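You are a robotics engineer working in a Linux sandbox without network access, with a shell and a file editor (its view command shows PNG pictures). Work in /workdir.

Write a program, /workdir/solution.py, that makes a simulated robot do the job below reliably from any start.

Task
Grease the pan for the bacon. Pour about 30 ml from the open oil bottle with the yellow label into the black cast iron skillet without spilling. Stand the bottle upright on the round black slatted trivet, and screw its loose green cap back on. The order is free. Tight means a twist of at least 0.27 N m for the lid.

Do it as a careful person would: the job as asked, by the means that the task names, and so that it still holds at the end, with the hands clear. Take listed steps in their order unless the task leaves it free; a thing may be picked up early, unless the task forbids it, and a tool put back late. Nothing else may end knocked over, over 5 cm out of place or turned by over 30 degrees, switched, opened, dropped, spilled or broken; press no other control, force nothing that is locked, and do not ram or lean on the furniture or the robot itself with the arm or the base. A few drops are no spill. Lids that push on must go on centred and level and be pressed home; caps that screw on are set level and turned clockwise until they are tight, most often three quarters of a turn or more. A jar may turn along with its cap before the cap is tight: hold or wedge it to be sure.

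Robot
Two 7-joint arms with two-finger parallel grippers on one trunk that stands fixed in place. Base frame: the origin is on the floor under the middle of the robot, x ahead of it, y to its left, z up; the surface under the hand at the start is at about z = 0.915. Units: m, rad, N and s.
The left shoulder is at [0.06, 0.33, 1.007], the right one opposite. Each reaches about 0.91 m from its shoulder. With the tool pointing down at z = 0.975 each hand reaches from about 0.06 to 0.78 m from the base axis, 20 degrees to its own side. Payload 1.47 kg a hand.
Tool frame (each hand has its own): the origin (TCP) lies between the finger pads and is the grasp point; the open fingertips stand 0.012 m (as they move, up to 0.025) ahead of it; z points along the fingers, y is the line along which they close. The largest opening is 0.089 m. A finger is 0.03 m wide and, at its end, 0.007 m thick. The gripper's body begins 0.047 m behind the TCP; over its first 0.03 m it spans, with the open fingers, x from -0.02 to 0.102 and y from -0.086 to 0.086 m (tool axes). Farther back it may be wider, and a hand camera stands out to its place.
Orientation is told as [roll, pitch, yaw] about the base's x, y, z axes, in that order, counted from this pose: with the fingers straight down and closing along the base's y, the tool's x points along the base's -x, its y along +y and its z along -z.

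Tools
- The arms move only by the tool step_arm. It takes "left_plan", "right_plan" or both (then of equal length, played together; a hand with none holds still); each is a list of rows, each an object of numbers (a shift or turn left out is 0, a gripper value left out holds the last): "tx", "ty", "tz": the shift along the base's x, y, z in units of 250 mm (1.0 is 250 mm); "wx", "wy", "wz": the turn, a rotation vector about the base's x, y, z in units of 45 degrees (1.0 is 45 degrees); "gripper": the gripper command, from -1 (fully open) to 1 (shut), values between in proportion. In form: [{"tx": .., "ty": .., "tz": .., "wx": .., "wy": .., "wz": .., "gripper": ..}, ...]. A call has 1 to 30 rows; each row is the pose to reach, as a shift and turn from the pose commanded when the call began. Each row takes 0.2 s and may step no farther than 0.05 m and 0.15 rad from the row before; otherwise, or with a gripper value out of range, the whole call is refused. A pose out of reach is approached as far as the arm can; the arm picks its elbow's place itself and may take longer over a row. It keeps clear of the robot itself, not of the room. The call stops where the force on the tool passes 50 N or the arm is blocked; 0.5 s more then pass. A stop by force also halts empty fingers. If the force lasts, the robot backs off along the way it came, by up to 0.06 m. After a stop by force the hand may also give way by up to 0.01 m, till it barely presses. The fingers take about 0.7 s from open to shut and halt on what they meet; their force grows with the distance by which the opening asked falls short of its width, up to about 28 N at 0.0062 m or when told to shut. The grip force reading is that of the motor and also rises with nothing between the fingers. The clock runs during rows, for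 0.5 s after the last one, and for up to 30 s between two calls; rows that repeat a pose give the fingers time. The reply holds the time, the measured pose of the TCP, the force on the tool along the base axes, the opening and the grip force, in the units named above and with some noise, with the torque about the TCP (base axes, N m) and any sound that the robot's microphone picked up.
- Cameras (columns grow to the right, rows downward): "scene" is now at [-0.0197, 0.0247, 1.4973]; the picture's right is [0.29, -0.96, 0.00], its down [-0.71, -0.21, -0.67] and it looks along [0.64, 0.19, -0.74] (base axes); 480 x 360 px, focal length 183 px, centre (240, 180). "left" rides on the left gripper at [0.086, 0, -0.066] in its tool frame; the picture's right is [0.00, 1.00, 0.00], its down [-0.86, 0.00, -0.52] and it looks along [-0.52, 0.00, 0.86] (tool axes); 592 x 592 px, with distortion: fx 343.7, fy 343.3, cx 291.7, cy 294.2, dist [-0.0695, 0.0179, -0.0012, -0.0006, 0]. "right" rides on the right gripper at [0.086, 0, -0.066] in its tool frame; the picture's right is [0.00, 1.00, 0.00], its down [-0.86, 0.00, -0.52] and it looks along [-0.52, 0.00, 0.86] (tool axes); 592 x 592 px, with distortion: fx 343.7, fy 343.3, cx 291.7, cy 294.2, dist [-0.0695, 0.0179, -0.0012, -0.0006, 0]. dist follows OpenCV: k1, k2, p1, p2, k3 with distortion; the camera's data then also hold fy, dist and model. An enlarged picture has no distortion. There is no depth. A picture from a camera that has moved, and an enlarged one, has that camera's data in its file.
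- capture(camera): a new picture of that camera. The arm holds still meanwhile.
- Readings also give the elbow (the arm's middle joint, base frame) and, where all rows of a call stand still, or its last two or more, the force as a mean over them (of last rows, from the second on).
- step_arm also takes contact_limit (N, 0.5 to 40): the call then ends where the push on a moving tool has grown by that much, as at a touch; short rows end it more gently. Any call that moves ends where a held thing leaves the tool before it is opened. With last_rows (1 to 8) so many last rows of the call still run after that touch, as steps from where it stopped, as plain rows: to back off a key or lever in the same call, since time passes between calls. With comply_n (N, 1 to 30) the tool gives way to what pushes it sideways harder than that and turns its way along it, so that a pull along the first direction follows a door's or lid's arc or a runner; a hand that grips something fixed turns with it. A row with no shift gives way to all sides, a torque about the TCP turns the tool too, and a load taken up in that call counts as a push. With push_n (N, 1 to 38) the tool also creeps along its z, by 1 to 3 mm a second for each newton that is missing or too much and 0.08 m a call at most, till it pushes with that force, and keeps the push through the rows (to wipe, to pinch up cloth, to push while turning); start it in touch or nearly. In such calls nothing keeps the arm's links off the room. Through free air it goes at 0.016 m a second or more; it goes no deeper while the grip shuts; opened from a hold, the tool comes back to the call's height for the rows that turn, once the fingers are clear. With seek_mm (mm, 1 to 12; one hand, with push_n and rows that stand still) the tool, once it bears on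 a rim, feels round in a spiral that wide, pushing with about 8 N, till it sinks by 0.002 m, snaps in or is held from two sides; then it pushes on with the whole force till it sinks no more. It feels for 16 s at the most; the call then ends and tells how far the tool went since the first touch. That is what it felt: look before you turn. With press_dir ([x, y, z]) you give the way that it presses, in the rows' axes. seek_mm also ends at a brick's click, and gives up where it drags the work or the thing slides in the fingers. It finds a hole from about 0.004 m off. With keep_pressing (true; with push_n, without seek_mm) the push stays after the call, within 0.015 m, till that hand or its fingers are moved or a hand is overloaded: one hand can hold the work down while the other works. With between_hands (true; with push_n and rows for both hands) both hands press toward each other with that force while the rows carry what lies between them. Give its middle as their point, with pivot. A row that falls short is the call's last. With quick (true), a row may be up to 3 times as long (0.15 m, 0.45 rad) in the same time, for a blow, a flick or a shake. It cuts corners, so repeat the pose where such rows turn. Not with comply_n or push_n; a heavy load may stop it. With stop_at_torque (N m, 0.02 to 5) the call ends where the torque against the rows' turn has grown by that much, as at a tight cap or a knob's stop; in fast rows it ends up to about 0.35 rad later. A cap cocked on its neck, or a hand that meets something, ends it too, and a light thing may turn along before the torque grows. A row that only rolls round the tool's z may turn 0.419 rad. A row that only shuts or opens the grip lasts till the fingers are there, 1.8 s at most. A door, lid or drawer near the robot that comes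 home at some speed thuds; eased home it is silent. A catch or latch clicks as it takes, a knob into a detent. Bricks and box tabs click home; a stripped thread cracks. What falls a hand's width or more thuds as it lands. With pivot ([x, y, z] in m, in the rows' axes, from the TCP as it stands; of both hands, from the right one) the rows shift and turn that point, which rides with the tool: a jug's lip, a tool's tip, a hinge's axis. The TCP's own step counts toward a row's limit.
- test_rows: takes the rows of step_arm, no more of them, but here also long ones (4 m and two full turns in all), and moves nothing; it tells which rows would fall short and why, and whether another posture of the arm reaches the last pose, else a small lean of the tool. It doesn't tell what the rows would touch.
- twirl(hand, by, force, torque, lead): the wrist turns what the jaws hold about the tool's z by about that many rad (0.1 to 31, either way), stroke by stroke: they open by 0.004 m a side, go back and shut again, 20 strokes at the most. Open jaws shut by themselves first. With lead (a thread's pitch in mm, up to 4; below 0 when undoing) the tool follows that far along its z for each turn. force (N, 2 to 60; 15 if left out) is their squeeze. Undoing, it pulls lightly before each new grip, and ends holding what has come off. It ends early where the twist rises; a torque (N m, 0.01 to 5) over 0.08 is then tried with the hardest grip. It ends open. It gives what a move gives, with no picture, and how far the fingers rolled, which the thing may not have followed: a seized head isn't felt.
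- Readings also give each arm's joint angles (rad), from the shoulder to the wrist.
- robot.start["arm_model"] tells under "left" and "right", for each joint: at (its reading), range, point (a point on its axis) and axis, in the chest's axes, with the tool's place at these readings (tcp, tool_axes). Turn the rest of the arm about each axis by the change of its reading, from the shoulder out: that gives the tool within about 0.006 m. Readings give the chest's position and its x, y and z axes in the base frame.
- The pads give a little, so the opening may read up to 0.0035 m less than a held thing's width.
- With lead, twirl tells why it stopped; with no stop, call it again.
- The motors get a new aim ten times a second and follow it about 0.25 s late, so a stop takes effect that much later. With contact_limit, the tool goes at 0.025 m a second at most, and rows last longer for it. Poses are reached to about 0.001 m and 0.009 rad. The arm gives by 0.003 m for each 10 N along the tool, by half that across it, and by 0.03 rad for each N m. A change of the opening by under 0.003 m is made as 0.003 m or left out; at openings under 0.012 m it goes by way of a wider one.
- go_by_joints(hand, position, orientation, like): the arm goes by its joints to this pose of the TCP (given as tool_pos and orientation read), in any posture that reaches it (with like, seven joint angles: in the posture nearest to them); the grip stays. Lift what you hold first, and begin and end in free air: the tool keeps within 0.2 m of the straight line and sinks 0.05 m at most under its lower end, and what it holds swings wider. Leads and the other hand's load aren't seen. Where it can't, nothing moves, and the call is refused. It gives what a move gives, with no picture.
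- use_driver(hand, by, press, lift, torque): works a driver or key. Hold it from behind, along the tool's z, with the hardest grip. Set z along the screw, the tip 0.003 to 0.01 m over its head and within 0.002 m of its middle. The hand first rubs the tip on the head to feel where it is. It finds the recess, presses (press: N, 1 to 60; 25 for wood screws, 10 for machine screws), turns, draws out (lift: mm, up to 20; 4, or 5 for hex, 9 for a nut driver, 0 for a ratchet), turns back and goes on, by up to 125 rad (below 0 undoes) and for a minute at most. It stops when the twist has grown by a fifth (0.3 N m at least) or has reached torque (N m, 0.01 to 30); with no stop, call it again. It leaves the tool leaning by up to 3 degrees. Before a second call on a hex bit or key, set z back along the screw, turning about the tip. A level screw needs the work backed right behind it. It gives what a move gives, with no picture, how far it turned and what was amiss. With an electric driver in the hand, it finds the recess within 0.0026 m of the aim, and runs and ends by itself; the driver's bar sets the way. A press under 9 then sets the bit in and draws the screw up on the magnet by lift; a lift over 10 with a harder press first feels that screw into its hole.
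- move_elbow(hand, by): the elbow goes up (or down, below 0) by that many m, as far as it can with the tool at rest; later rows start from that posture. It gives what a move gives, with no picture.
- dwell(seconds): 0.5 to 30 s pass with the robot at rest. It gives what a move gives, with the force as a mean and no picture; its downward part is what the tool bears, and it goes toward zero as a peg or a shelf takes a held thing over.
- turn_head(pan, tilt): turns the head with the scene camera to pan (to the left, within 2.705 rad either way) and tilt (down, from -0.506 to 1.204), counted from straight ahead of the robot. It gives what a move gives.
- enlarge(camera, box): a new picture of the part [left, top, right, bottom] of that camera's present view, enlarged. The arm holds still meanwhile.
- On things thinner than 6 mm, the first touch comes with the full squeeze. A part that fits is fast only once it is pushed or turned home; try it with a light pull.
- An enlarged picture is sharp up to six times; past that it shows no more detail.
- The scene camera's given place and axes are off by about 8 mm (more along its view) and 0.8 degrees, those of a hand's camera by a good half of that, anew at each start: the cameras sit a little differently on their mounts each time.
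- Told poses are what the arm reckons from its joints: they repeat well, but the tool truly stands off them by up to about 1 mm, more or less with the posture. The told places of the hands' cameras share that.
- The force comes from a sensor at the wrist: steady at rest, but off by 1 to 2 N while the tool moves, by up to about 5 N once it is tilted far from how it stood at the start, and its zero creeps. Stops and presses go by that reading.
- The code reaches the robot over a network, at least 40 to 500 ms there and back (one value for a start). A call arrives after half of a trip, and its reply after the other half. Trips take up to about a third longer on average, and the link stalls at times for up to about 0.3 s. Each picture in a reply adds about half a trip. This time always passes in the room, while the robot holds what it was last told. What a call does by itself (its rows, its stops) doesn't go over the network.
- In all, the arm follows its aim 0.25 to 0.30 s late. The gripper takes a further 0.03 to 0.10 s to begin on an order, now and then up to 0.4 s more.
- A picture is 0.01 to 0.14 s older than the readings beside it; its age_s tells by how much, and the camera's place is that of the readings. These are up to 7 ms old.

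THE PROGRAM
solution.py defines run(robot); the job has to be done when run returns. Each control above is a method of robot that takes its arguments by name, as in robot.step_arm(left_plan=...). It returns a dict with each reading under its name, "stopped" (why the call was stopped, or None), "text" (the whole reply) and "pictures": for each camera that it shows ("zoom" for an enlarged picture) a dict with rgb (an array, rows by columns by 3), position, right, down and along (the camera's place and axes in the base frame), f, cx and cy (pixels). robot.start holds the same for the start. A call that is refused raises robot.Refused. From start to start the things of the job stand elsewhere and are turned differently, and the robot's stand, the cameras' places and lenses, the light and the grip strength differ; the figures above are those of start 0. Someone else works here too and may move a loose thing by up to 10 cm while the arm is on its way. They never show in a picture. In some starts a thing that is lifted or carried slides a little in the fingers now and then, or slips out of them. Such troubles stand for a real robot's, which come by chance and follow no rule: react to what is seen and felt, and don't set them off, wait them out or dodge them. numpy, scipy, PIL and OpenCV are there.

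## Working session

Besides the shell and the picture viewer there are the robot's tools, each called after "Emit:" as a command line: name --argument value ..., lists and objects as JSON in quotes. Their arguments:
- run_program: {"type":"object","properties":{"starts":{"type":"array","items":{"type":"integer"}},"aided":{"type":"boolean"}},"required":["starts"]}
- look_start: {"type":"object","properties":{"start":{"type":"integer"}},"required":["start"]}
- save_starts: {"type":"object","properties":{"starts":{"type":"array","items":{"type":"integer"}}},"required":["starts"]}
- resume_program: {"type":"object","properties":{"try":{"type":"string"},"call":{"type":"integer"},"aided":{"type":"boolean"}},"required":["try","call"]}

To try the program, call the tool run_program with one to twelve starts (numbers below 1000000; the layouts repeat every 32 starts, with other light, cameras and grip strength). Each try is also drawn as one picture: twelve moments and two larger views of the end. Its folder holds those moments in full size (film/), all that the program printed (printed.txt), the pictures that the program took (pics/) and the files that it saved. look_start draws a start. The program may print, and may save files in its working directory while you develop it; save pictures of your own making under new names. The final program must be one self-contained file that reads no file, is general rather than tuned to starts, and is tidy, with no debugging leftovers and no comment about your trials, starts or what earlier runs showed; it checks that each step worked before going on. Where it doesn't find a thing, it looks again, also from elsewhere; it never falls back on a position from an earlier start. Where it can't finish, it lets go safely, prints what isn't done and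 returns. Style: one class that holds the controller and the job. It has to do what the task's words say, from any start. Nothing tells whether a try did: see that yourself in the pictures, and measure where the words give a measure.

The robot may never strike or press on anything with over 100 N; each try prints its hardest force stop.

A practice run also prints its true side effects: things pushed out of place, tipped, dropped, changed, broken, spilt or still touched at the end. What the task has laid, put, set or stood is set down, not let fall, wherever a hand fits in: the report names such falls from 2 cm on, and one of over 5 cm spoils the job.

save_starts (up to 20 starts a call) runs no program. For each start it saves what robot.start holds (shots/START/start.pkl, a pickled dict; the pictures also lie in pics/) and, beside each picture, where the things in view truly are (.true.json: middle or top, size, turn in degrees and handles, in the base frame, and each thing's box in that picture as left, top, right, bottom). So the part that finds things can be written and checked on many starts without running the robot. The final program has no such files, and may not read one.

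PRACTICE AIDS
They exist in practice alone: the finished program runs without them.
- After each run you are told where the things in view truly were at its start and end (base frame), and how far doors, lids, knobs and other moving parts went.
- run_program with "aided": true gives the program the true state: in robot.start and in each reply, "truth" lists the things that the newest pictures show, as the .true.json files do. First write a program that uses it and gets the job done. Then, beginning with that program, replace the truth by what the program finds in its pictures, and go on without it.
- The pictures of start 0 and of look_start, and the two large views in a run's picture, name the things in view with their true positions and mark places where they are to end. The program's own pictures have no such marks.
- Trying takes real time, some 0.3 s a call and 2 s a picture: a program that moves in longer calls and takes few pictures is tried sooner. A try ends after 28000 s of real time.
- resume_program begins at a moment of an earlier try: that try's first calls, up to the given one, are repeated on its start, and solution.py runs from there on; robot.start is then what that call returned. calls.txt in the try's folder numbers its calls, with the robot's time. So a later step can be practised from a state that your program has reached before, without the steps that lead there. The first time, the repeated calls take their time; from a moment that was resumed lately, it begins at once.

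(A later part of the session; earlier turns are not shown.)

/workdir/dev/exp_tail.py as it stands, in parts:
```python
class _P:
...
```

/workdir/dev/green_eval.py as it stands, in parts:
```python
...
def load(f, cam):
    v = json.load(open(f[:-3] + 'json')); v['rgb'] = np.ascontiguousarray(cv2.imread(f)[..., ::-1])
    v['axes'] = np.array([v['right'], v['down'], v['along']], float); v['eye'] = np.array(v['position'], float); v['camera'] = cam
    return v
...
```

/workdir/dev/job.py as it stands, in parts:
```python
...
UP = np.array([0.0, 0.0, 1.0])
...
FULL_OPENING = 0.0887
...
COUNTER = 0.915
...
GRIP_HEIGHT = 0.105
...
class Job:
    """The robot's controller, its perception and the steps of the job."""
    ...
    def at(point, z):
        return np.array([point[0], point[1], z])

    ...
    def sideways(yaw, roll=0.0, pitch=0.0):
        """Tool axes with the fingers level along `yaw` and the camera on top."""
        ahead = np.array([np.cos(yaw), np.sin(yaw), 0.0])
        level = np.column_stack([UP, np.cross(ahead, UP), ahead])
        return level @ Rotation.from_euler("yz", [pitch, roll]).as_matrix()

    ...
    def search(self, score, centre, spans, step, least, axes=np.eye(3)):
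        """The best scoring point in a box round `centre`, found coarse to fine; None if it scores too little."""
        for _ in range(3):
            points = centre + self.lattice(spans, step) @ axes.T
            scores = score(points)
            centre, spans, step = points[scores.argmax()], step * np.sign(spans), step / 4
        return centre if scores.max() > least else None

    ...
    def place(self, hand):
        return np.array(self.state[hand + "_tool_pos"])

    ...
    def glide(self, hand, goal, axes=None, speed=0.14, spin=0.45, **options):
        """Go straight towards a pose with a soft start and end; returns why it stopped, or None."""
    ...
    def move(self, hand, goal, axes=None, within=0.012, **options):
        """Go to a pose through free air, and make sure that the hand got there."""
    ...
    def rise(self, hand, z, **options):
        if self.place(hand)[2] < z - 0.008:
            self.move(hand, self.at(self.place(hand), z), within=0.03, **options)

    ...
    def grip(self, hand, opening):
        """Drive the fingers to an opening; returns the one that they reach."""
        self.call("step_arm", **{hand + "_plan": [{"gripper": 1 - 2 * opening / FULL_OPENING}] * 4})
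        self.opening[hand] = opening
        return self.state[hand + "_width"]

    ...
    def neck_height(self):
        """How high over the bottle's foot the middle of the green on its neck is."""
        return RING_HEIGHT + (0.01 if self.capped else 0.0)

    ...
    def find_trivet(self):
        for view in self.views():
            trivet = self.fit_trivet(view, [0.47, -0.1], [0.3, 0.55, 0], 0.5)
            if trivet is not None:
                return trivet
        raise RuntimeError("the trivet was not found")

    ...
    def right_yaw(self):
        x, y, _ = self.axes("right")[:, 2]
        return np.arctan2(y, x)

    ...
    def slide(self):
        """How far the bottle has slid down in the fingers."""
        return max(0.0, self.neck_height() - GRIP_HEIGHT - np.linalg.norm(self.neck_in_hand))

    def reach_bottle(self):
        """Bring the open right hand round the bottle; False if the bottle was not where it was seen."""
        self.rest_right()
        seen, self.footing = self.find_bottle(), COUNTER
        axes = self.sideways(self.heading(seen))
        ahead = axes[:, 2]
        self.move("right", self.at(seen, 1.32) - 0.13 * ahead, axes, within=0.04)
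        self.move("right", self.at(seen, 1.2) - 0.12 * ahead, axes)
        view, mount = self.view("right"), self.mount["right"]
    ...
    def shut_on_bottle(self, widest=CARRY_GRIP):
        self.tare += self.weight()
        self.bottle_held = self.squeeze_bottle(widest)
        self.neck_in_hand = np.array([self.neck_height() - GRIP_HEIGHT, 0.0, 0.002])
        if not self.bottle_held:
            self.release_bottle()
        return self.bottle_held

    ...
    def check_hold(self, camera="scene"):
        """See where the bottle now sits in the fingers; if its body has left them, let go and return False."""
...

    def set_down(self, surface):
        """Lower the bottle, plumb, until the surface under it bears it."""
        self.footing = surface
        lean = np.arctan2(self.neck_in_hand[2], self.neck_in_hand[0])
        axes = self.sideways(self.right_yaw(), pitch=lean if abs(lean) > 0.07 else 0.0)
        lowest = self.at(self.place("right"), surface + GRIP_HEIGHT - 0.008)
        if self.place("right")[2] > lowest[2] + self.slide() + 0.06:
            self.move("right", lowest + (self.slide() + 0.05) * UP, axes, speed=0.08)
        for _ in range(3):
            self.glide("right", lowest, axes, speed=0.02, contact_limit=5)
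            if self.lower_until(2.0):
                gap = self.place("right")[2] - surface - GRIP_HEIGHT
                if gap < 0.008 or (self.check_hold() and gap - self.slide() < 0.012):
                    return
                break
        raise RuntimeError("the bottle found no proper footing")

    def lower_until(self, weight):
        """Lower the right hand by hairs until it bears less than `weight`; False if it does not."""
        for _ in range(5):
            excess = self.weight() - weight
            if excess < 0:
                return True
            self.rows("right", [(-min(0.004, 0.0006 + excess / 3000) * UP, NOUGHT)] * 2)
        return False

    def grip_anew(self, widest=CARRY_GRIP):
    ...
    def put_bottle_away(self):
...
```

```bash
cd /workdir; cp dev/job.py solution.py; python dev/sumr.py 055; for d in runs/055_*; do echo $d; grep -E "grip \(right|TRUE bottle" $d/trace.txt | awk '{ if ($2=="grip") printf "%s:%s>%s ", $1,$3,$5; else printf "[%s %s] ", $1, substr($0, index($0,"in hand")+8, 30) }' | sed 's/(right,//g; s/)>/>/g' | cut -c1-1200; echo; done
```

```text
_start103 trivet 0.45 pan 0.48 ring 0.53 calibr 74.52 cap 0.62 | 0,0,0,0,0,0,1,7,13,16,30
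     slid[25, 0, 3]@132.5; slid[21, 0, 3]@170.3; slid[22, 0, 3]@179.4; twirl ['4.241'] z1.2012; is_over_trivet False@265.8
_start116 trivet 0.51 pan 0.46 ring 0.59 calibr 46.22 cap 0.63 | 0,0,0,0,1,9,18,26,31
     slid[-14, 0, 0]@55.5; slid[-15, 0, -1]@67.1; slid[-7, 0, -1]@86.2; slid[-8, -1, -1]@98.2; slid[-9, -1, 7]@101.5; slid[24, 1, -2]@144.6; slid[23, 1, -2]@147.1; slid[24, 1, -3]@160.5; slid[24, 1, -2]@165.7; slid[24, 1, -3]@170.8; slid[24, 1, -3]@175.9; slid[24, 1, -3]@182.0; slid[21, 0, -2]@220.9; slid[21, 0, -3]@266.2; slid[22, 0, -3]@280.7; twirl ['4.625'] z1.2014; is_over_trivet False@383.7
5_start12 trivet 0.50 pan 0.40 ring 0.56 calibr 75.90 cap 0.65 | 0,0,0,0,1,9,14,22,27,31
     slid[26, 0, 5]@190.5; cap_is_seated False@217.0; seek[-0.0003, 0.0, -0.0001]; twirl ['4.224'] z1.2013
5_start15 trivet 0.44 pan 0.51 ring 0.55 calibr 43.74 cap 0.60 | 0,0,0,0,6,12,15,19,24,28,32
     cap_is_seated False@213.0; seek[0.0016, 0.0004, -0.0114]; twirl ['4.643'] z1.2011; is_over_trivet False@279.3
5_start18 trivet 0.45 pan 0.40 ring 0.49 calibr 95.85 cap 0.64 | 0,0,0,0,0,0,7,13,22,27,31
     slid[26, -1, 3]@231.9; twirl ['4.224'] z1.202; slid[24, 0, 1]@331.1; slid[25, 0, 2]@345.6
5_start30 trivet 0.44 pan 0.47 ring 0.60 calibr 100.94 cap 0.64 | 0,0,0,0,2,9,16,20,24,29
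     slid[25, 1, 0]@80.3; slid[26, 2, 0]@82.7; slid[25, 1, 0]@96.0; slid[26, 2, 0]@101.1; slid[26, 1, 0]@106.1; slid[25, 1, 0]@130.1; slid[25, 0, 0]@164.4; slid[21, 1, 0]@211.0; slid[21, 0, 0]@222.9; twirl ['4.485'] z1.2016; is_over_trivet False@324.6
start3202 trivet 0.47 pan 0.52 ring 0.64 calibr 80.30 cap 0.57 | 0,0,0,0,0,0,4,10,13,26,30
     slid[21, 0, 4]@157.6; slid[18, -1, 3]@249.9; slid[18, 0, 3]@261.4; twirl ['4.206'] z1.2012; is_over_trivet False@355.9
art800000 trivet 0.50 pan 0.53 ring 0.43 calibr 68.98 cap 0.63 | 0,0,0,0,1,5,8,17,24,34
     slid[26, 0, 2]@59.4; slid[26, 0, 1]@81.9; slid[26, 0, -1]@92.1; slid[25, 0, -1]@97.3; slid[24, 0, 0]@126.4; slid[23, -1, 0]@197.4; slid[23, 0, 0]@207.3; cap_is_seated False@235.8; seek[0.0016, 0.0024, -0.0114]; twirl ['4.224'] z1.2019; is_over_trivet False@301.5
art806006 trivet 0.50 pan 0.50 ring 0.48 calibr 52.57 cap 0.65 | 0,0,0,0,1,5,11,17,20,23,29
     slid[17, 0, 2]@188.2; slid[13, -1, 0]@198.8; slid[11, 1, 14]@201.4; twirl ['4.224'] z1.2013; slid[10, 0, 2]@284.0; slid[11, 0, 2]@291.8; is_over_trivet False@293.7; slid[10, 0, 2]@296.6; slid[10, 0, 1]@308.3
art807007 trivet 0.41 pan 0.52 ring 0.52 calibr 66.62 cap 0.61 | 0,0,0,1,7,10,17,24,31
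     twirl ['4.224'] z1.2016
runs/055_start103
[7.9   TRUE bottle [0.475, 0.147, 1] 34.2:0.0753>0.0815 35.6:0.0721>0.0799 37.0:0.0689>0.0799 38.3:0.0657>0.0799 [42.3 [0.0311, -0.0001, 0.0052]] [48.2 [0.0268, 0.0005, 0.0048]] [62.6 [0.0268, 0.0005, 0.0045]] [72.9 [0.0275, 0.0001, 0.0051]] [77.0 [0.0266, 0.0002, 0.0051]] [81.0 [0.0267, 0.0002, 0.0049]] [85.1 [0.0273, 0.0004, 0.0056]] [89.2 [0.027, -0.0003, 0.0046]] [93.3 [0.027, 0.0003, 0.005]] [98.4 [0.0272, 0.0002, 0.0052]] [132.5 [0.0254, -0.0001, 0.0031]] [170.3 [0.021, -0.0001, 0.0029]] [179.4 [0.0215, 0.0003, 0.003]] 182.1:0.0887>0.0884 185.8:0.0753>0.0799 187.1:0.0721>0.0788 188.5:0.0689>0.0772 [195.7 [0.0331, 0.0004, 0.0063]] 253.4:0.0657>0.0772 [257.4 [0.0323, 0.0006, 0.0061]] [264.3 [0.0331, 0.0003, 0.0059]] [268.3 [0.0333, 0.0, 0.0063]] [277.4 [0.0297, 0.0001, 0.0032]] 280.3:0.0887>0.0887 [289.1   TRUE bottle [0.409, -0.399, ] 

runs/055_start116
[9.7   TRUE bottle [0.405, 0.332, 1] 45.3:0.0753>0.0805 47.6:0.0721>0.0795 49.3:0.0689>0.0785 51.0:0.0657>0.0788 [55.5 [-0.0144, 0.0002, 0.0003]] [67.1 [-0.0151, -0.0005, -0.0007]] 70.4:0.0887>0.0887 76.3:0.0753>0.0795 78.3:0.0721>0.078 80.0:0.0689>0.0765 81.7:0.0657>0.0765 [86.2 [-0.0074, -0.0004, -0.0008]] [98.2 [-0.0075, -0.0006, -0.0011]] 101.5:0.0887>0.0885 [101.5 [-0.0094, -0.001, 0.0068]] 107.4:0.0753>0.0795 109.3:0.0721>0.0775 111.1:0.0689>0.0765 112.8:0.0657>0.0765 [117.3 [0.0323, -0.0002, 0.0012]] [126.7 [0.0281, 0.0, 0.0]] [144.6 [0.0237, 0.0007, -0.0022]] [147.1 [0.0233, 0.0013, -0.0023]] [160.5 [0.0236, 0.0008, -0.0026]] [165.7 [0.0237, 0.0008, -0.0022]] [170.8 [0.0244, 0.0008, -0.0028]] [175.9 [0.0236, 0.0013, -0.0028]] [182.0 [0.0241, 0.0009, -0.0026]] [220.9 [0.0211, 0.0004, -0.0023]] [266.2 [0.0211, 0.0001, -0.0031]] [280.7 [0.0218, 0.0002, -0.003]] 284.8:0.0887>0.0887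 289.9:0.0753>0.0793 291.6:0.0721>0.078 [301.3 [0.0338, -0.0001, 0.0013]] [314.8 [0.0341, 0.0003, 0.0011]] 367.6:0.0689>0.0765 369.3:0.0657>0.0765 [374.1 [0.034, 0.0001, 0.0004]] [381.1 [0.0339, 0.0005, 0.0003]] [387.2 [0.034, -0.0002, 0.0002]] [399.6 [0.0308, 0.0002, -0.0012]] 402.9:0.0887>0.0887 [41

runs/055_start12
[8.5   TRUE bottle [0.444, 0.152, 1] 38.1:0.0753>0.08 39.8:0.0721>0.078 41.2:0.0689>0.0764 42.7:0.0657>0.0764 [46.8 [0.0311, 0.0001, 0.0038]] [53.8 [0.0311, 0.0007, 0.0027]] [68.8 [0.0316, -0.0007, 0.0025]] [79.8 [0.0311, -0.0003, 0.0033]] [84.4 [0.0309, 0.0001, 0.0031]] [88.7 [0.0313, -0.0002, 0.0026]] [93.1 [0.0316, 0.0006, 0.0029]] [109.4 [0.0314, 0.0003, 0.0034]] [138.8 [0.0314, -0.0005, 0.0035]] [177.6 [0.0271, -0.0001, 0.0044]] 189.2:0.0887>0.0889 [190.5 [0.0256, 0.0002, 0.0049]] 194.8:0.0753>0.0772 196.5:0.0721>0.0757 197.9:0.0689>0.0745 199.7:0.0657>0.0733 [290.4 [0.0337, -0.0002, 0.0038]] [295.7 [0.0338, 0.0, 0.0042]] [306.0 [0.0341, -0.0001, 0.004]] 308.8:0.0887>0.0889 

runs/055_start15
[7.7   TRUE bottle [0.454, 0.316, 1] 37.1:0.0753>0.0799 38.6:0.0721>0.0792 40.0:0.0689>0.0775 41.5:0.0657>0.0775 [45.6 [0.031, 0.0002, 0.0018]] [52.0 [0.0307, 0.0001, 0.0019]] [65.7 [0.031, 0.0006, 0.0024]] [72.2 [0.0311, 0.0001, 0.0019]] [76.5 [0.0309, 0.0005, 0.0012]] [80.8 [0.0307, 0.0004, 0.002]] [89.3 [0.031, 0.0008, 0.0026]] [94.6 [0.0308, 0.0005, 0.0023]] [139.5 [0.031, -0.0001, 0.0029]] [177.8 [0.0304, -0.0004, 0.0023]] 188.6:0.0887>0.0888 [189.9 [0.0304, -0.0006, 0.0021]] 194.2:0.0753>0.0799 195.7:0.0721>0.0787 197.1:0.0689>0.0773 268.0:0.0657>0.0773 [272.1 [0.0326, 0.0002, 0.0036]] [277.5 [0.0331, -0.0002, 0.0037]] [282.1 [0.0334, -0.0003, 0.0029]] [292.1 [0.0336, -0.0, 0.0034]] 295.6:0.0887>0.0888 

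runs/055_start18
[9.4   TRUE bottle [0.475, 0.059, 1] 43.2:0.0753>0.0792 45.2:0.0721>0.0777 46.9:0.0689>0.076 48.7:0.0657>0.076 [53.3 [0.0315, -0.0002, 0.0042]] [61.1 [0.0312, -0.0002, 0.0035]] [79.1 [0.0312, -0.0002, 0.0038]] [92.9 [0.031, 0.0002, 0.0032]] [98.4 [0.0305, 0.0001, 0.0038]] [103.7 [0.0311, -0.0004, 0.0032]] [109.0 [0.0313, -0.0005, 0.0038]] [114.3 [0.0304, 0.0001, 0.0039]] [119.5 [0.0311, -0.0003, 0.0034]] [137.9 [0.0312, 0.0001, 0.0034]] [165.3 [0.0272, -0.0007, 0.0034]] [215.4 [0.0267, -0.0007, 0.0039]] 230.4:0.0887>0.0887 [231.9 [0.0259, -0.0008, 0.0028]] 238.2:0.0753>0.076 240.1:0.0721>0.0745 242.6:0.0689>0.0725 244.8:0.0657>0.0713 [254.7 [0.033, -0.0, 0.004]] [324.1 [0.0344, -0.0, 0.0026]] [331.1 [0.0243, -0.0002, 0.0014]] [345.6 [0.0246, -0.0005, 0.0017]] 352.2:0.0887>0.0887 [361.2   TRUE bottle [0.372, -0.228, ] 

runs/055_start30
[9.3   TRUE bottle [0.427, 0.16, 1.] 42.6:0.0753>0.0759 44.5:0.0721>0.0742 46.3:0.0689>0.0729 48.5:0.0657>0.0716 [53.0 [0.0314, 0.0012, 0.0008]] [63.0 [0.0311, 0.001, 0.0004]] [80.3 [0.0253, 0.0008, -0.0003]] [82.7 [0.0256, 0.0015, 0.0005]] [96.0 [0.0253, 0.0008, 0.0001]] [101.1 [0.0257, 0.0016, -0.0002]] [106.1 [0.0255, 0.0008, -0.0001]] [111.7 [0.0261, 0.0016, -0.0004]] [130.1 [0.0251, 0.0013, -0.0001]] [164.4 [0.0248, -0.0, 0.0005]] [211.0 [0.0212, 0.0012, -0.0005]] [222.9 [0.0209, -0.0, -0.0]] 226.6:0.0887>0.0888 231.6:0.0753>0.0759 234.2:0.0721>0.0742 236.1:0.0689>0.0729 237.9:0.0657>0.0716 [258.4 [0.034, 0.0004, 0.0037]] [309.8 [0.0342, 0.0007, 0.002]] [315.0 [0.0333, 0.0007, 0.0022]] [322.1 [0.0347, 0.0006, 0.0022]] [328.0 [0.0345, 0.0, 0.0021]] [340.5 [0.0347, -0.0001, 0.0019]] 343.7:0.0887>0.0888 

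runs/055_start3202
[8.2   TRUE bottle [0.454, 0.197, 1] [38.2 [0.032, 0.0012, 0.0024]] 42.2:0.0753>0.0807 44.1:0.0721>0.0792 45.7:0.0689>0.0792 47.3:0.0657>0.0792 [51.7 [0.0311, -0.0003, 0.0045]] [60.7 [0.0267, -0.0, 0.0041]] [77.1 [0.0264, -0.0004, 0.0043]] [89.7 [0.0269, -0.0005, 0.0038]] [94.5 [0.0267, -0.0, 0.004]] [99.4 [0.0268, 0.0002, 0.004]] [104.3 [0.0269, -0.0002, 0.004]] [109.1 [0.0271, 0.0001, 0.0044]] [114.0 [0.0262, -0.0002, 0.0044]] [136.0 [0.0269, -0.0002, 0.0042]] [157.6 [0.021, 0.0, 0.0041]] [249.9 [0.0183, -0.0006, 0.0031]] [261.4 [0.0181, 0.0001, 0.0032]] 265.1:0.0887>0.0888 269.8:0.0753>0.0795 271.4:0.0721>0.0788 340.1:0.0689>0.077 341.7:0.0657>0.077 [346.4 [0.0349, -0.0003, 0.0023]] [353.6 [0.0341, -0.0001, 0.002]] [359.2 [0.034, -0.0002, 0.002]] [371.3 [0.034, 0.0005, 0.0022]] 374.4:0.0887>0.0888 

runs/055_start800000
[7.4   TRUE bottle [0.443, 0.144, 1] 33.9:0.0753>0.0803 35.7:0.0721>0.0787 37.1:0.0689>0.0774 38.5:0.0657>0.0774 [42.5 [0.0262, -0.0003, 0.002]] [47.3 [0.0269, -0.0012, 0.0016]] [59.4 [0.0257, 0.0004, 0.0015]] [69.6 [0.0264, -0.0001, 0.0009]] [73.7 [0.0267, -0.0003, 0.0017]] [77.8 [0.0267, -0.0, 0.0019]] [81.9 [0.0258, 0.0005, 0.0013]] [92.1 [0.026, -0.0001, -0.001]] [97.3 [0.0253, 0.0002, -0.0009]] [126.4 [0.0242, 0.0, -0.0003]] [197.4 [0.0233, -0.0011, -0.0002]] [207.3 [0.0228, -0.0005, -0.0004]] 210.4:0.0887>0.089 214.2:0.0753>0.0781 215.8:0.0721>0.0765 217.4:0.0689>0.0752 [242.9 [0.0343, -0.0008, -0.0002]] [290.0 [0.0346, 0.0001, -0.0037]] 291.7:0.0657>0.0704 [295.9 [0.034, -0.0009, -0.0034]] [299.9 [0.0339, -0.0001, -0.0031]] [304.0 [0.0338, 0.0002, -0.0035]] [313.6 [0.0342, 0.0, -0.0037]] 316.1:0.0887>0.089 

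runs/055_start806006
[7.4   TRUE bottle [0.466, 0.287, 1] 38.6:0.0753>0.0801 40.2:0.0721>0.0788 41.7:0.0689>0.0772 43.2:0.0657>0.0772 [47.4 [0.031, -0.0, 0.0028]] [55.5 [0.0305, -0.0003, 0.0034]] [69.8 [0.0304, -0.001, 0.0034]] [81.1 [0.0305, 0.0, 0.0028]] [85.6 [0.0308, -0.0005, 0.0031]] [90.0 [0.0308, -0.0007, 0.0036]] [94.5 [0.031, -0.0004, 0.003]] [100.0 [0.0306, -0.0002, 0.0035]] [116.4 [0.0301, 0.0002, 0.0033]] [121.8 [0.0307, -0.0002, 0.0037]] [126.9 [0.0309, -0.0002, 0.0031]] [147.1 [0.0266, -0.0002, 0.0032]] [188.2 [0.0174, -0.0003, 0.0017]] [198.8 [0.0127, -0.0006, 0.0004]] 201.4:0.0887>0.0889 [201.4 [0.0108, 0.0012, 0.0139]] 206.0:0.0753>0.0781 207.9:0.0721>0.0759 209.6:0.0689>0.0744 [217.9 [0.0334, -0.0002, 0.0052]] 279.6:0.0657>0.0733 [284.0 [0.0101, -0.0001, 0.0016]] [291.8 [0.0108, -0.0001, 0.0019]] [296.6 [0.0103, -0.0004, 0.0023]] [308.3 [0.0102, -0.0001, 0.0014]] 313.0:0.0887>0.0889 [321.6   TRUE bottle [0.361, -0.317, ] 

runs/055_start807007
[8.6   TRUE bottle [0.395, 0.189, 1] 37.5:0.0753>0.0772 39.1:0.0721>0.0753 40.7:0.0689>0.0737 42.1:0.0657>0.0729 [46.1 [0.0315, 0.0001, 0.0028]] [52.2 [0.0313, -0.0003, 0.0025]] [66.7 [0.0309, -0.0006, 0.0031]] [77.0 [0.0312, 0.0003, 0.0027]] [81.1 [0.0315, -0.0002, 0.0029]] [85.2 [0.031, -0.0001, 0.0023]] [95.8 [0.0315, 0.0005, 0.0024]] [130.3 [0.0307, -0.0003, 0.0031]] [167.3 [0.0308, 0.0006, 0.0025]] 178.5:0.0887>0.0883 [179.7 [0.0308, 0.0003, 0.0028]] 183.7:0.0753>0.0767 185.3:0.0721>0.0753 186.7:0.0689>0.0737 188.1:0.0657>0.0729 [256.5 [0.0335, -0.0002, 0.0021]] [260.7 [0.0339, -0.0004, 0.0025]] [270.3 [0.0332, -0.0, 0.0023]] 272.9:0.0887>0.0883 [280.5   TRUE bottle [0.407, -0.12, 1] 
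```

```bash
cd /workdir; for d in runs/*_start116 runs/*_start103; do echo $d; [ -f $d/trace.txt ] && grep -E "grip \(right|TRUE bottle" $d/trace.txt | awk '{ if ($2=="grip") printf "%s:%s>%s ", $1,$3,$5; else printf "[%s %s] ", $1, substr($0, index($0,"in hand")+8, 30) }' | sed 's/(right,//g; s/)>/>/g' | cut -c1-700; echo; done; tail -42 runs/055_start103/trace.txt | cut -c1-200
```

```text
runs/030_start116

runs/033_start116
[8.5   TRUE bottle [0.405, 0.332, 1] 44.0:0>0.0788 [48.5 [0.003, -0.0005, 0.0014]] [60.4 [0.0031, -0.0006, 0.0007]] 63.7:0.0887>0.0887 69.2:0>0.0785 [73.8 [0.0322, -0.0006, 0.0023]] [83.0 [0.0303, -0.0004, 0.0023]] [99.2 [0.0307, 0.0015, 0.002]] [112.5 [0.0311, 0.0004, 0.0015]] [117.7 [0.031, 0.0012, 0.0024]] [122.8 [0.0318, 0.0009, 0.0018]] [127.9 [0.0312, 0.0006, 0.002]] [133.9 [0.0314, 0.0008, 0.0025]] [177.9 [0.0307, 0.0004, 0.0019]] [222.7 [0.0312, 0.0002, 0.0019]] 236.3:0.0887>0.0887 [237.8 [0.0288, 0.0003, 0.002]] 243.3:0>0.0772 [264.5 [0.0337, 0.0003, 0.0027]] [319.2 [0.0296, 0.0003, 0.0009]] [326.2 [0.03, -0.0006, 0.0008]] [332.4 [0.0298, -0.0004, 0.0009]] [344.6 [0.0296, -0.0001, 0

runs/040_start116
[9.3   TRUE bottle [0.405, 0.332, 1] 45.7:0>0.0788 [50.2 [0.0309, -0.0, 0.0036]] [59.7 [0.028, -0.0001, 0.002]] [77.0 [0.0289, 0.0013, 0.0027]] [85.3 [0.0284, 0.0009, 0.0028]] [90.3 [0.0286, 0.0012, 0.0025]] [95.6 [0.0288, 0.001, 0.0019]] [100.7 [0.0295, 0.0007, 0.0023]] [105.9 [0.0287, 0.001, 0.0022]] [124.2 [0.0292, 0.0008, 0.003]] [157.4 [0.0278, 0.0003, 0.0026]] [202.2 [0.0255, 0.0003, 0.0026]] 215.3:0.0887>0.0885 [216.8 [0.0252, 0.0003, 0.0019]] 222.4:0>0.0772 [234.8 [0.0336, 0.0, 0.0035]] [258.5 [-0.0617, 0.0003, 0.0062]] [291.2 [-0.0613, -0.0001, 0.0063]] 304.7:0.0887>0.0887 [309.0      TRUE bottle [0.365, 0.022] 

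runs/046_start116
[9.3   TRUE bottle [0.405, 0.332, 1] [41.2 [0.0322, 0.0009, 0.0024]] 45.3:0.0625>0.0785 [49.9 [0.0319, -0.0005, 0.005]] [59.3 [0.0258, 0.0003, 0.0044]] [76.0 [0.0264, 0.0008, 0.0041]] [84.3 [0.0268, 0.001, 0.0044]] [89.5 [0.0266, 0.0009, 0.0038]] [94.6 [0.0268, 0.0005, 0.0044]] [104.8 [0.0264, 0.0005, 0.0041]] [109.9 [0.0265, 0.0014, 0.0042]] [114.9 [0.0265, 0.0006, 0.0032]] [157.1 [0.0272, 0.0008, 0.0039]] [178.2 [0.0245, 0.0001, 0.0035]] [224.5 [0.0222, -0.0003, 0.0033]] [236.2 [0.0226, -0.0007, 0.0023]] 239.9:0.0887>0.0887 245.0:0.0625>0.0765 [253.8 [0.0331, -0.0, 0.0049]] [272.3 [-0.0181, 0.0004, 0.0083]] [283.5 [-0.0201, -0.0002, 0.0079]] 287.2:0.0887>0.0885 [287.2 [-0.023, 0.0002, 0.01

runs/055_start116
[9.7   TRUE bottle [0.405, 0.332, 1] 45.3:0.0753>0.0805 47.6:0.0721>0.0795 49.3:0.0689>0.0785 51.0:0.0657>0.0788 [55.5 [-0.0144, 0.0002, 0.0003]] [67.1 [-0.0151, -0.0005, -0.0007]] 70.4:0.0887>0.0887 76.3:0.0753>0.0795 78.3:0.0721>0.078 80.0:0.0689>0.0765 81.7:0.0657>0.0765 [86.2 [-0.0074, -0.0004, -0.0008]] [98.2 [-0.0075, -0.0006, -0.0011]] 101.5:0.0887>0.0885 [101.5 [-0.0094, -0.001, 0.0068]] 107.4:0.0753>0.0795 109.3:0.0721>0.0775 111.1:0.0689>0.0765 112.8:0.0657>0.0765 [117.3 [0.0323, -0.0002, 0.0012]] [126.7 [0.0281, 0.0, 0.0]] [144.6 [0.0237, 0.0007, -0.0022]] [147.1 [0.0233, 0.0013, -0.0023]] [160.5 [0.0236, 0.0008, -0.0026]] [165.7 [0.0237, 0.0008, -0.0022]] [170.8 [0.0244, 0.0008, 

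runs/030_start103

runs/033_start103
[7.7   TRUE bottle [0.475, 0.147, 1] 34.4:0>0.0792 [38.3 [0.0311, 0.0001, 0.0055]] [44.1 [0.0273, 0.0006, 0.0057]] [58.4 [0.0281, 0.0006, 0.0051]] [68.5 [0.0279, 0.0001, 0.0052]] [72.6 [0.028, 0.0004, 0.0052]] [76.6 [0.028, 0.0005, 0.0057]] [80.7 [0.0283, 0.0003, 0.0054]] [84.8 [0.0282, 0.0, 0.0058]] [88.8 [0.0282, -0.0004, 0.0046]] [92.9 [0.0282, 0.0004, 0.0049]] [136.9 [0.0242, 0.0003, 0.0046]] [174.4 [0.0243, 0.0006, 0.0053]] 184.8:0.0887>0.0887 [186.0 [0.0238, 0.0, 0.0051]] 189.7:0>0.0792 [258.4 [-0.0169, 0.0007, 0.0041]] [267.2 [-0.0169, 0.0005, 0.0038]] 269.8:0.0887>0.0887 [269.8 [-0.0179, 0.0019, 0.0061]] 274.5:0>0.0785 [278.4 [0.0311, 0.0004, 0.004]] [285.6 [0.031, -0.0004, 0.0038]] 

runs/055_start103
[7.9   TRUE bottle [0.475, 0.147, 1] 34.2:0.0753>0.0815 35.6:0.0721>0.0799 37.0:0.0689>0.0799 38.3:0.0657>0.0799 [42.3 [0.0311, -0.0001, 0.0052]] [48.2 [0.0268, 0.0005, 0.0048]] [62.6 [0.0268, 0.0005, 0.0045]] [72.9 [0.0275, 0.0001, 0.0051]] [77.0 [0.0266, 0.0002, 0.0051]] [81.0 [0.0267, 0.0002, 0.0049]] [85.1 [0.0273, 0.0004, 0.0056]] [89.2 [0.027, -0.0003, 0.0046]] [93.3 [0.027, 0.0003, 0.005]] [98.4 [0.0272, 0.0002, 0.0052]] [132.5 [0.0254, -0.0001, 0.0031]] [170.3 [0.021, -0.0001, 0.0029]] [179.4 [0.0215, 0.0003, 0.003]] 182.1:0.0887>0.0884 185.8:0.0753>0.0799 187.1:0.0721>0.0788 188.5:0.0689>0.0772 [195.7 [0.0331, 0.0004, 0.0063]] 253.4:0.0657>0.0772 [257.4 [0.0323, 0.0006, 0.0061]] [26

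 264.3     face ([0.4036, -0.42, 1.2967]) -> None
 264.3     TRUE bottle [0.403, -0.421, 1.183] 3.0 1 in hand [0.0331, 0.0003, 0.0059]
 264.3     TRUE lid [0.404, -0.42, 1.314] -113.0 1 
 264.3      search fit_cap [0.4056, -0.4177, 1.3067] 0.96 
 264.3    check_hold () -> True
 264.3   carry ([0.3995, -0.4255, 0.928]) -> None
 265.8    face ([0.3995, -0.4255, 0.928]) -> None
 265.8      search fit_trivet [0.395, -0.413, 0.928] 0.97 
 265.8    fit_trivet (<view 55>,[0.3995, -0.4255, 0.928],(0.128,0.128,0),0.22) -> [0.395, -0.413, 0.928]
 265.8   is_over_trivet (0.007) -> False
 265.8    have_bottle_lifted () -> None
 266.9     squeeze_bottle () -> True
 268.3     face ([0.4014, -0.4052, 1.294]) -> None
 268.3     TRUE bottle [0.399, -0.408, 1.186] 5.0 0 in hand [0.0333, 0.0, 0.0063]
 268.3     TRUE lid [0.4, -0.408, 1.317] -111.0 0 
 268.3      search fit_cap [0.4012, -0.4055, 1.3101] 0.96 
 268.3    check_hold () -> True
 268.3   carry ([0.395, -0.413, 0.928]) -> None
 269.8    face ([0.395, -0.413, 0.928]) -> None
 269.8      search fit_trivet [0.3965, -0.414, 0.928] 0.93 
 269.8    fit_trivet (<view 58>,[0.395, -0.413, 0.928],(0.128,0.128,0),0.22) -> [0.3965, -0.414, 0.928]
 269.8   is_over_trivet (0.01) -> True
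 274.3    CALL 171 step_arm [0.3948, -0.4124, 1.0434] [0.2804, 0.4199, 1.3402] ["stopped in row 11 (right hand): the force on the tool changed by as much as was asked; the commanded pose now lies on t
 275.4     weight () -> 5.68
 277.4     weight () -> -2.39
 277.4    lower_until (2) -> True
 277.4   set_down (0.933) -> None
 277.4    face ([0.3965, -0.414, 0.928]) -> None
 277.4    TRUE bottle [0.397, -0.41, 1.073] 5.0 8 in hand [0.0297, 0.0001, 0.0032]
 277.4    TRUE lid [0.386, -0.425, 1.202] -110.0 8 
 277.4      search fit_trivet [0.398, -0.413, 0.928] 0.45 
 277.4    fit_trivet (<view 59>,[0.3965, -0.414, 0.928],(0.128,0.128,0),0.22) -> [0.398, -0.413, 0.928]
 277.4   is_over_trivet (0.025) -> True
 280.3    grip (right,0.0887) -> 0.0887
 282.5   release_bottle () -> None
 287.9   rest_right () -> None
 289.1   face ([0.398, -0.413, 1.1875]) -> None
 289.1   TRUE bottle [0.409, -0.399, 1.069] -4.0 0 
 289.1   TRUE lid [0.409, -0.399, 1.201] -120.0 0 
 289.1    search fit_cap [0.4045, -0.3916, 1.1975] 0.96 
 289.1  put_bottle_away () -> True
 289.1 persist (<locals>) -> True
```

```bash
cd /workdir; python - <<'E'
import pickle,numpy as np
from scipy.spatial.transform import Rotation as R
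for n in (54,55,56,57,58,59,60):
    try: d=pickle.load(open('runs/055_start103/v%03d.pkl'%n,'rb'))
    except Exception as e: print(n,e); continue
    s=d['st']; A=R.from_euler('xyz',s['right_orientation']).as_matrix()@np.diag([-1,1,-1.])
    print(n,s['time_s'],s['right_tool_pos'],A[:,0].round(3),A[:,2].round(3),s['right_width'],s['right_gripper_force'],s['right_wrist_force'],s['right_ft_torque'])
E
grep -n "" runs/055_start103/calls.txt | tail -22
```

```text
54 264.3 [0.3988, -0.4252, 1.1499] [-0. -0.  1.] [0.666 0.746 0.   ] 0.0772 19.3 [0.5, 1.3, -4.3] [-0.37, 0.36, -0.07]
55 265.8 [0.3988, -0.4252, 1.1499] [-0. -0.  1.] [0.666 0.746 0.   ] 0.0772 19.4 [0.5, 1.0, -4.3] [-0.38, 0.36, -0.04]
56 268.3 [0.395, -0.4129, 1.1527] [-0.  0.  1.] [ 0.629  0.777 -0.   ] 0.0772 19.2 [0.7, 1.2, -4.4] [-0.39, 0.33, -0.03]
57 268.3 [0.395, -0.4129, 1.1527] [-0.  0.  1.] [ 0.629  0.777 -0.   ] 0.0772 19.2 [0.7, 1.2, -4.4] [-0.39, 0.33, -0.03]
58 269.8 [0.395, -0.4129, 1.1527] [-0.  0.  1.] [ 0.628  0.779 -0.   ] 0.0772 19.2 [0.7, 1.1, -4.3] [-0.4, 0.34, -0.01]
59 277.4 [0.3949, -0.4124, 1.0433] [-0.  0.  1.] [0.628 0.779 0.   ] 0.0772 18.4 [0.2, 1.9, 6.0] [-0.44, 0.46, -0.06]
60 289.1 [0.4399, -0.2604, 1.3198] [-0. -0.  1.] [0.272 0.962 0.   ] 0.0887 0.0 [0.0, 0.4, 3.4] [-0.5, 0.16, -0.01]
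161:161 264.4 s enlarge
162:162 265.8 s turn_head
163:163 265.9 s capture
164:164 266.9 s step_arm
165:165 268.3 s turn_head
166:166 268.3 s capture
167:167 268.4 s enlarge
168:168 269.8 s turn_head
169:169 269.9 s capture
170:170 271.5 s step_arm
171:171 274.3 s step_arm
172:172 275.4 s dwell
173:173 276.3 s step_arm
174:174 277.4 s dwell
175:175 277.4 s capture
176:176 280.3 s step_arm
177:177 282.5 s step_arm
178:178 285.1 s step_arm
179:179 287.9 s step_arm
180:180 289.1 s turn_head
181:181 289.1 s capture
182:182 289.2 s enlarge
```

```bash
cd /workdir; python - <<'E'
import glob,re
for d in sorted(glob.glob('runs/0[3-5]*_start*')):
    try: L=open(d+'/trace.txt').read().split('\n')
    except: continue
    out=[]
    for i,l in enumerate(L):
        if 'set_down' in l:
            for m in L[i:i+12]:
                g=re.search(r'TRUE bottle (\[.*?\]) (\S+) (\d+)',m)
                if g: out.append('%s:%s'%(l.split()[0],g[3])); break
    print(d[5:],' '.join(out))
E
sed -n '/ 18[0-9]\.[0-9] /,/ 218\.[0-9] /p' runs/055_start806006/trace.txt | cut -c1-170 | head -70
```

```text
032_start110 182.5:0 276.4:2 296.4:0 325.4:0
032_start22411 165.4:0 258.3:3
032_start35216 165.4:0 252.4:0
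033_start103 182.4:0 267.2:0 298.9:0
033_start116 60.4:0 233.2:0 344.6:3
033_start16009 166.1:0 259.0:0
033_start22411 180.2:0 279.1:0
033_start3202 210.3:0 339.2:0
033_start35216 175.2:0 276.4:0
037_start12 
037_start15 203.8:0 437.3:0
037_start18 521.0:0
037_start704031 201.2:0 402.9:0
040_start116 212.6:0
040_start18 227.8:0 322.4:0 384.6:0 466.3:0 581.8:0
040_start22411 50.7:0 211.2:0 292.1:0 386.5:0 484.2:2
040_start30 211.8:0 459.6:0 589.0:0
046_start116 283.5:0 350.9:0 404.0:0 479.7:0 612.5:0
046_start12 183.3:0 258.0:0 348.5:0 449.5:0
046_start18 255.8:0 351.0:0 663.9:0 769.3:0
046_start3 206.8:0 295.2:0 397.9:0 524.5:0
046_start30 212.2:0 307.8:0 416.7:0
046_start3202 223.3:0 424.3:0 535.7:0
055_start103 277.4:8
055_start116 98.2:0 399.6:4
055_start12 186.3:0 306.0:0
055_start15 186.6:0 292.1:0
055_start18 226.2:0 345.6:0
055_start30 340.5:0
055_start3202 371.3:0
055_start800000 313.6:0
055_start806006 198.8:0 308.3:0
055_start807007 175.6:0 270.3:1
 181.6    have_bottle_lifted () -> None
 186.9     squeeze_bottle () -> True
 188.2     face ([0.411, 0.1012, 1.2839]) -> None
 188.2     TRUE bottle [0.41, 0.101, 1.169] -146.0 4 in hand [0.0174, -0.0003, 0.0017]
 188.2     TRUE lid [0.39, 0.269, 1.23] -85.0 2 in hand [0.0005, 0.0004, 0.0207]
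 188.2       search fit_ring [0.4091, 0.0905, 1.2879] 0.74 
 188.2     fit_ring (<view 42>,[0.411, 0.1012, 1.2839],(0,0.04,0.04),<arr>) -> [0.4091, 0.0905, 1.2879]
 188.2    check_hold () -> True
 188.2   carry ([0.41, 0.1, 0.915]) -> None
 194.1    CALL 119 step_arm [0.4104, 0.1003, 1.0414] [0.3902, 0.2695, 1.2507] ["stopped in row 10 (right hand): the force on the tool changed by as much as was asked; the
 195.2     weight () -> 6.15
 197.5     weight () -> 1.46
 197.5    lower_until (2) -> True
 197.5     squeeze_bottle () -> True
 198.8     face ([0.4092, 0.0927, 1.1627]) -> None
 198.8     TRUE bottle [0.41, 0.101, 1.054] -146.0 6 in hand [0.0127, -0.0006, 0.0004]
 198.8       search fit_ring [0.4084, 0.0883, 1.1728] 0.77 
 198.8     fit_ring (<view 44>,[0.4092, 0.0927, 1.1627],(0,0.04,0.04),<arr>) -> [0.4084, 0.0883, 1.1728]
 198.8    check_hold () -> True
 198.8   set_down (0.915) -> None
 201.4    grip (right,0.0887) -> 0.0889
 201.4    face ([0.4104, 0.1005, 1.1695]) -> None
 201.4    TRUE bottle [0.414, 0.114, 1.052] -146.0 0 in hand [0.0108, 0.0012, 0.0139]
 201.4      search fit_ring [0.4159, 0.1132, 1.1695] 0.85 
 201.4    fit_ring (<view 45>,[0.4104, 0.1005, 1.1695],(0.04,0.04,0),<arr>) -> [0.4159, 0.1132, 1.1695]
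 204.3     weight () -> 0.08
 206.0      grip (right,0.0753) -> 0.0781
 207.9      grip (right,0.0721) -> 0.0759
 209.6      grip (right,0.0689) -> 0.0744
 209.6     squeeze_bottle (0.0753) -> True
 209.6    shut_on_bottle (0.0753) -> True
 209.6   grip_anew (0.0753) -> True
 210.7    weight () -> -3.41
 213.0    weight () -> -7.34
 215.2    weight () -> -10.98
 215.2   lower_until (-10) -> True
 217.9    TRUE bottle [0.413, 0.116, 1.052] -146.0 0 in hand [0.0334, -0.0002, 0.0052]
 217.9    TRUE lid [0.413, 0.112, 1.227] -84.0 2 in hand [-0.0003, 0.0003, 0.0161]
 217.9      search fit_cap [0.4139, 0.1118, 1.228] 0.81 
 217.9    see_cap_in_hand (<view 46>) -> True
 217.9      search fit_ring [0.4125, 0.1187, 1.1695] 0.48 
 217.9    fit_ring (<view 46>,[0.4126, 0.1108, 1.1695],(0.022,0.022,0),<arr>) -> [0.4125, 0.1187, 1.1695]
 223.3    TRUE lid [0.413, 0.117, 1.224] -175.0 1 in hand [-0.0005, -0.001, 0.0165]
 223.3      search fit_cap [0.4124, 0.1179, 1.2248] 0.80 
 223.3    see_cap_in_hand (<view 47>) -> True
 223.3      search fit_ring [0.4149, 0.1177, 1.1695] 0.84 
 223.3    fit_ring (<view 47>,[0.4125, 0.1187, 1.1695],(0.022,0.022,0),<arr>) -> [0.4149, 0.1177, 1.1695]
 223.3   locate_neck () -> [0.4132, 0.117]
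 224.9    TRUE lid [0.413, 0.117, 1.203] -175.0 1 in hand [-0.0, -0.0002, 0.0165]
 224.9      search fit_cap [0.413, 0.1172, 1.204] 0.82 
 224.9    see_cap_in_hand (<view 48>) -> True
 227.9    CALL 144 step_arm [0.4126, 0.1115, 1.0178] [0.4126, 0.1165, 1.2015] ["stopped in row 10 (left hand): the force on the tool changed by as much as was asked; the 
 227.9     TRUE lid [0.413, 0.116, 1.186] -175.0 0 in hand [-0.0004, -0.0005, 0.0155]
 227.9       search fit_cap [0.4125, 0.1163, 1.1856] 0.65 
 227.9     see_cap_in_hand (<view 49>) -> True
 227.9    cap_is_seated () -> True
 227.9   seat_cap ([0.4132, 0.117]) -> True
 229.9    grip (left,0.046) -> 0.046
 268.1    CALL 150 twirl [0.4127, 0.1115, 1.0177] [0.4133, 0.116, 1.2013] ['fingers rolled: 4.224', 'strokes: 4', 'stopped: the twist at the wrist rose to the torque aske
 268.1   tighten_cap ([0.4132, 0.117],2) -> True
 270.0   grip (left,0.0887) -> 0.0889
 277.3    change_posture (left,[0.28, 0.42, 1.34],<arr>,(0,-0.4,0,1.4,0,2,-2)) -> None
 277.3   rest_left () -> None
 277.3   face ([0.4127, 0.1115, 1.1695]) -> None
 277.3   TRUE lid [0.413, 0.115, 1.183] -82.0 0 
 277.3    search fit_cap [0.4138, 0.1143, 1.1795] 0.83 
 277.3  cap_bottle () -> True
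 277.3 persist (<locals>) -> True
 279.6      grip (right,0.0657) -> 0.0733
 279.6     squeeze_bottle () -> True
```

```bash
cd /workdir; python - <<'E'
import pickle,numpy as np
from scipy.spatial.transform import Rotation as R
for n in range(38,47):
    try: d=pickle.load(open('runs/055_start806006/v%03d.pkl'%n,'rb'))
    except Exception as e: print(n,e); continue
    s=d['st']; A=R.from_euler('xyz',s['right_orientation']).as_matrix()@np.diag([-1,1,-1.])
    print(n,s['time_s'],s['right_tool_pos'],A[:,0].round(3),A[:,2].round(3),s['right_width'],s['right_gripper_force'],s['right_wrist_force'],s['right_ft_torque'],[ (t['centre'],t.get('tilt')) for t in d['truth'] if 'bottle' in t['name']])
E
grep -h "TRUE bottle" runs/055_*/trace.txt | awk '{print $8}' | sort -n | uniq -c | head -12;  grep -h "TRUE bottle" runs/03[23]_*/trace.txt | awk '{print $8}' | sort -n | uniq -c | head -12
```

```text
38 158.7 [0.4194, -0.36, 1.1504] [-0.001  0.009  1.   ] [ 0.533  0.846 -0.007] 0.0733 22.3 [1.8, -0.2, -9.1] [0.07, -0.07, 0.36] [([0.421, -0.357, 1.177], 1)]
39 175.0 [0.4195, -0.3601, 1.1504] [-0.001  0.009  1.   ] [ 0.533  0.846 -0.007] 0.0733 22.2 [2.0, 0.2, -9.1] [0.06, -0.07, 0.33] [([0.421, -0.357, 1.177], 1)]
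40 176.8 [0.4195, -0.3601, 1.1504] [-0.001  0.009  1.   ] [ 0.532  0.847 -0.007] 0.0733 22.3 [2.2, 0.1, -9.4] [0.1, -0.09, 0.36] [([0.421, -0.357, 1.177], 1)]
41 188.2 [0.4099, 0.0994, 1.1516] [ 0.005 -0.005  1.   ] [0.172 0.985 0.004] 0.0737 17.7 [1.4, -0.5, -9.1] [0.09, -0.03, 0.32] [([0.41, 0.101, 1.169], 4)]
42 188.2 [0.4099, 0.0994, 1.1516] [ 0.005 -0.005  1.   ] [0.172 0.985 0.004] 0.0737 17.7 [1.4, -0.5, -9.1] [0.09, -0.03, 0.32] [([0.41, 0.101, 1.169], 4)]
43 198.8 [0.4105, 0.1005, 1.0413] [0.001 0.004 1.   ] [ 0.172  0.985 -0.004] 0.0737 18.7 [1.5, 0.5, -0.9] [0.0, 0.0, 0.31] [([0.41, 0.101, 1.054], 6)]
44 198.8 [0.4105, 0.1005, 1.0413] [0.001 0.004 1.   ] [ 0.172  0.985 -0.004] 0.0737 18.7 [1.5, 0.5, -0.9] [0.0, 0.0, 0.31] [([0.41, 0.101, 1.054], 6)]
45 201.4 [0.4104, 0.1005, 1.0413] [0.001 0.004 1.   ] [ 0.173  0.985 -0.004] 0.0889 0.0 [1.5, -0.2, -0.5] [0.07, -0.02, 0.31] [([0.414, 0.114, 1.052], 0)]
46 217.9 [0.4125, 0.1114, 1.0185] [-0.006 -0.018  1.   ] [0.172 0.985 0.018] 0.0744 15.9 [0.1, -4.4, 9.7] [0.32, 0.01, 0.42] [([0.413, 0.116, 1.052], 0)]
     80 0
     21 1
      2 2
      4 3
      5 4
      2 5
      1 6
      2 7
      1 8
      1 71
      5 72
      5 73
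     66 0
     22 1
      4 2
      6 3
      6 4
      6 5
      1 71
      2 72
      4 73
      5 74
      7 75
     10 76
```

```bash
cd /workdir; cp dev/job.py dev/job_v10.py; python - <<'E'
s=open('dev/job.py').read()
old=s[s.index("    def set_down(self, surface):"):s.index("    def lower_until(self, weight):")]
new='''    def set_down(self, surface):
        """Lower the bottle until the surface under it bears it; lift it again if it has come to lean."""
        self.footing = surface
        lowest = self.at(self.place("right"), surface + GRIP_HEIGHT - 0.008)
        for _ in range(4):
            pitch = self.lean() if abs(self.lean()) > 0.07 else 0.0
            axes = self.sideways(self.right_yaw(), pitch=pitch)
            self.move("right", lowest + (self.slide() + 0.05) * UP, axes, speed=0.08)
            if not (self.touch_down(lowest, axes) and self.check_hold()):
                break
            if abs(self.lean() - pitch) < 0.1:
                if self.place("right")[2] - surface - GRIP_HEIGHT - self.slide() < 0.012:
                    return
                break
            self.rise("right", self.place("right")[2] + 0.025, speed=0.05)
        raise RuntimeError("the bottle found no proper footing")

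    def touch_down(self, lowest, axes):
        """Lower the right hand slowly till the bottle's weight is off it; False if that does not happen."""
        for _ in range(3):
            self.glide("right", lowest, axes, speed=0.02, contact_limit=5)
            if self.lower_until(2.0):
                return True
        return False

'''
s=s.replace(old,new)
old='''    def reach_bottle(self):'''
new='''    def lean(self):
        """How far the bottle has turned in the fingers, with its neck away from the hand."""
        return np.arctan2(self.neck_in_hand[2], self.neck_in_hand[0])

    def reach_bottle(self):'''
s=s.replace(old,new)
open('dev/job.py','w').write(s)
E
cat dev/exp_tail.py; cat dev/exp_high.py; cat dev/exp_move.py
```

```text
class _P:
    def __init__(s, r):
        s.r = r; s.Refused = r.Refused; s.start = dict(r.start)
        s.start['pictures'] = {c: r.capture(camera=c)['pictures'][c] for c in ('scene', 'left', 'right')}
        s.cracked = False
    def __getattr__(s, name):
        def f(**k):
            o = getattr(s.r, name)(**k)
            if 'heard' in o['text']:
                print('HEARD', name, o['time_s'], [l for l in o['text'].split('\n') if 'heard' in l])
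                s.cracked |= 'crack' in o['text']
            return o
        return f
def _st(j, tag):
    s = j.state; print(tag, s['time_s'], 'w', s['right_width'], 'F', s['right_gripper_force'], s['right_wrist_force'], s['right_ft_torque'])

_seat = Job.seat_cap; _SE = [0]
def _se(s, neck):
    _SE[0] += 1
    if _SE[0] == 1:
        s.settle("left", s.at(neck, CAP_ON_RIM_Z + s.cap_depth + 0.008), s.downward(CAP_YAWS[0]))
        raise RuntimeError("forced: cap too high")
    return _seat(s, neck)
Job.seat_cap = _se

# first estimate of each thing is shifted, as if it had been moved after it was seen
def _shifted(name, size):
    f = getattr(Job, name); n = [0]
    def g(s, *a, **k):
        r = f(s, *a, **k); n[0] += 1
        if n[0] == (2 if name == 'find_cap' else 1):
            ang = np.random.default_rng(int(abs(r[0]) * 1e5)).uniform(0, 6.28)
            r = r + size * np.array([np.cos(ang), np.sin(ang), 0]); _log(s, 'SHIFTED', name, _fmt(r))
        return r
    setattr(Job, name, g)
for _n in ('find_bottle', 'find_cap', 'find_pan', 'find_trivet'): _shifted(_n, 0.09)
_tight = Job.tighten_cap; _T = [0]
def _t(s, neck, least):
    r = _tight(s, neck, least); _T[0] += 1
    return r and _T[0] > 1
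Job.tighten_cap = _t
```

```bash
cd /workdir; python - <<'E'
s=open('dev/job.py').read()
old='''            self.move("right", lowest + (self.slide() + 0.05) * UP, axes, speed=0.08)
            if not (self.touch_down'''
new='''            above = min(self.place("right")[2], lowest[2] + self.slide() + 0.05)
            self.move("right", self.at(lowest, above), axes, speed=0.08)
            if not (self.touch_down'''
assert old in s
s=s.replace(old,new)
open('dev/job.py','w').write(s)
E
cat > dev/exp_lean.py <<'E'

def run(robot):
    j = Job(_P(robot)); j.capped = True; j.bottle_held = True; j.opening['right'] = 0.0689
    j.neck_in_hand = np.array([j.neck_height() - GRIP_HEIGHT, 0, 0.002])
    j.trivet = j.find_trivet()
    j.grip('right', FULL_OPENING); yaw = j.right_yaw()
    j.move('right', j.at(j.place('right'), COUNTER + GRIP_HEIGHT), j.sideways(yaw, pitch=PITCH))
    j.shut_on_bottle()
    ch, td = Job.check_hold, Job.touch_down; hide = [True]
    def c(s, *a):
        r = ch(s, *a); print('lean', round(s.lean(), 3), 'slide', round(s.slide(), 4), hide, s.state['time_s'])
        if hide[0]: s.neck_in_hand = np.array([np.linalg.norm(s.neck_in_hand), 0, 0.002])
        return r
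    def t(s, *a):
        r = td(s, *a); hide[0] = False
        print('touch', r, s.place('right'), [(t['centre'], t.get('tilt')) for t in robot.capture(camera='scene')['truth'] if 'bottle' in t['name']]); return r
    Job.check_hold, Job.touch_down = c, t
    print(j.put_bottle_away())
E
grep -n "" runs/055_start103/calls.txt | sed -n 140,156p; (cat dev/job.py dev/exp_tail.py; echo "PITCH = 0.2"; cat dev/exp_lean.py) > solution.py
```

```text
140:140 200.1 s capture
141:141 202.2 s step_arm
142:142 202.2 s capture
143:143 205.6 s step_arm
144:144 205.7 s capture
145:145 207.3 s step_arm
146:146 208.3 s step_arm
147:147 243.0 s twirl
148:148 244.8 s step_arm
149:149 246.0 s step_arm
150:150 248.6 s step_arm
151:151 251.9 s go_by_joints
152:152 252.0 s enlarge
153:153 253.4 s step_arm
154:154 256.2 s step_arm
155:155 257.4 s turn_head
156:156 257.4 s capture
```

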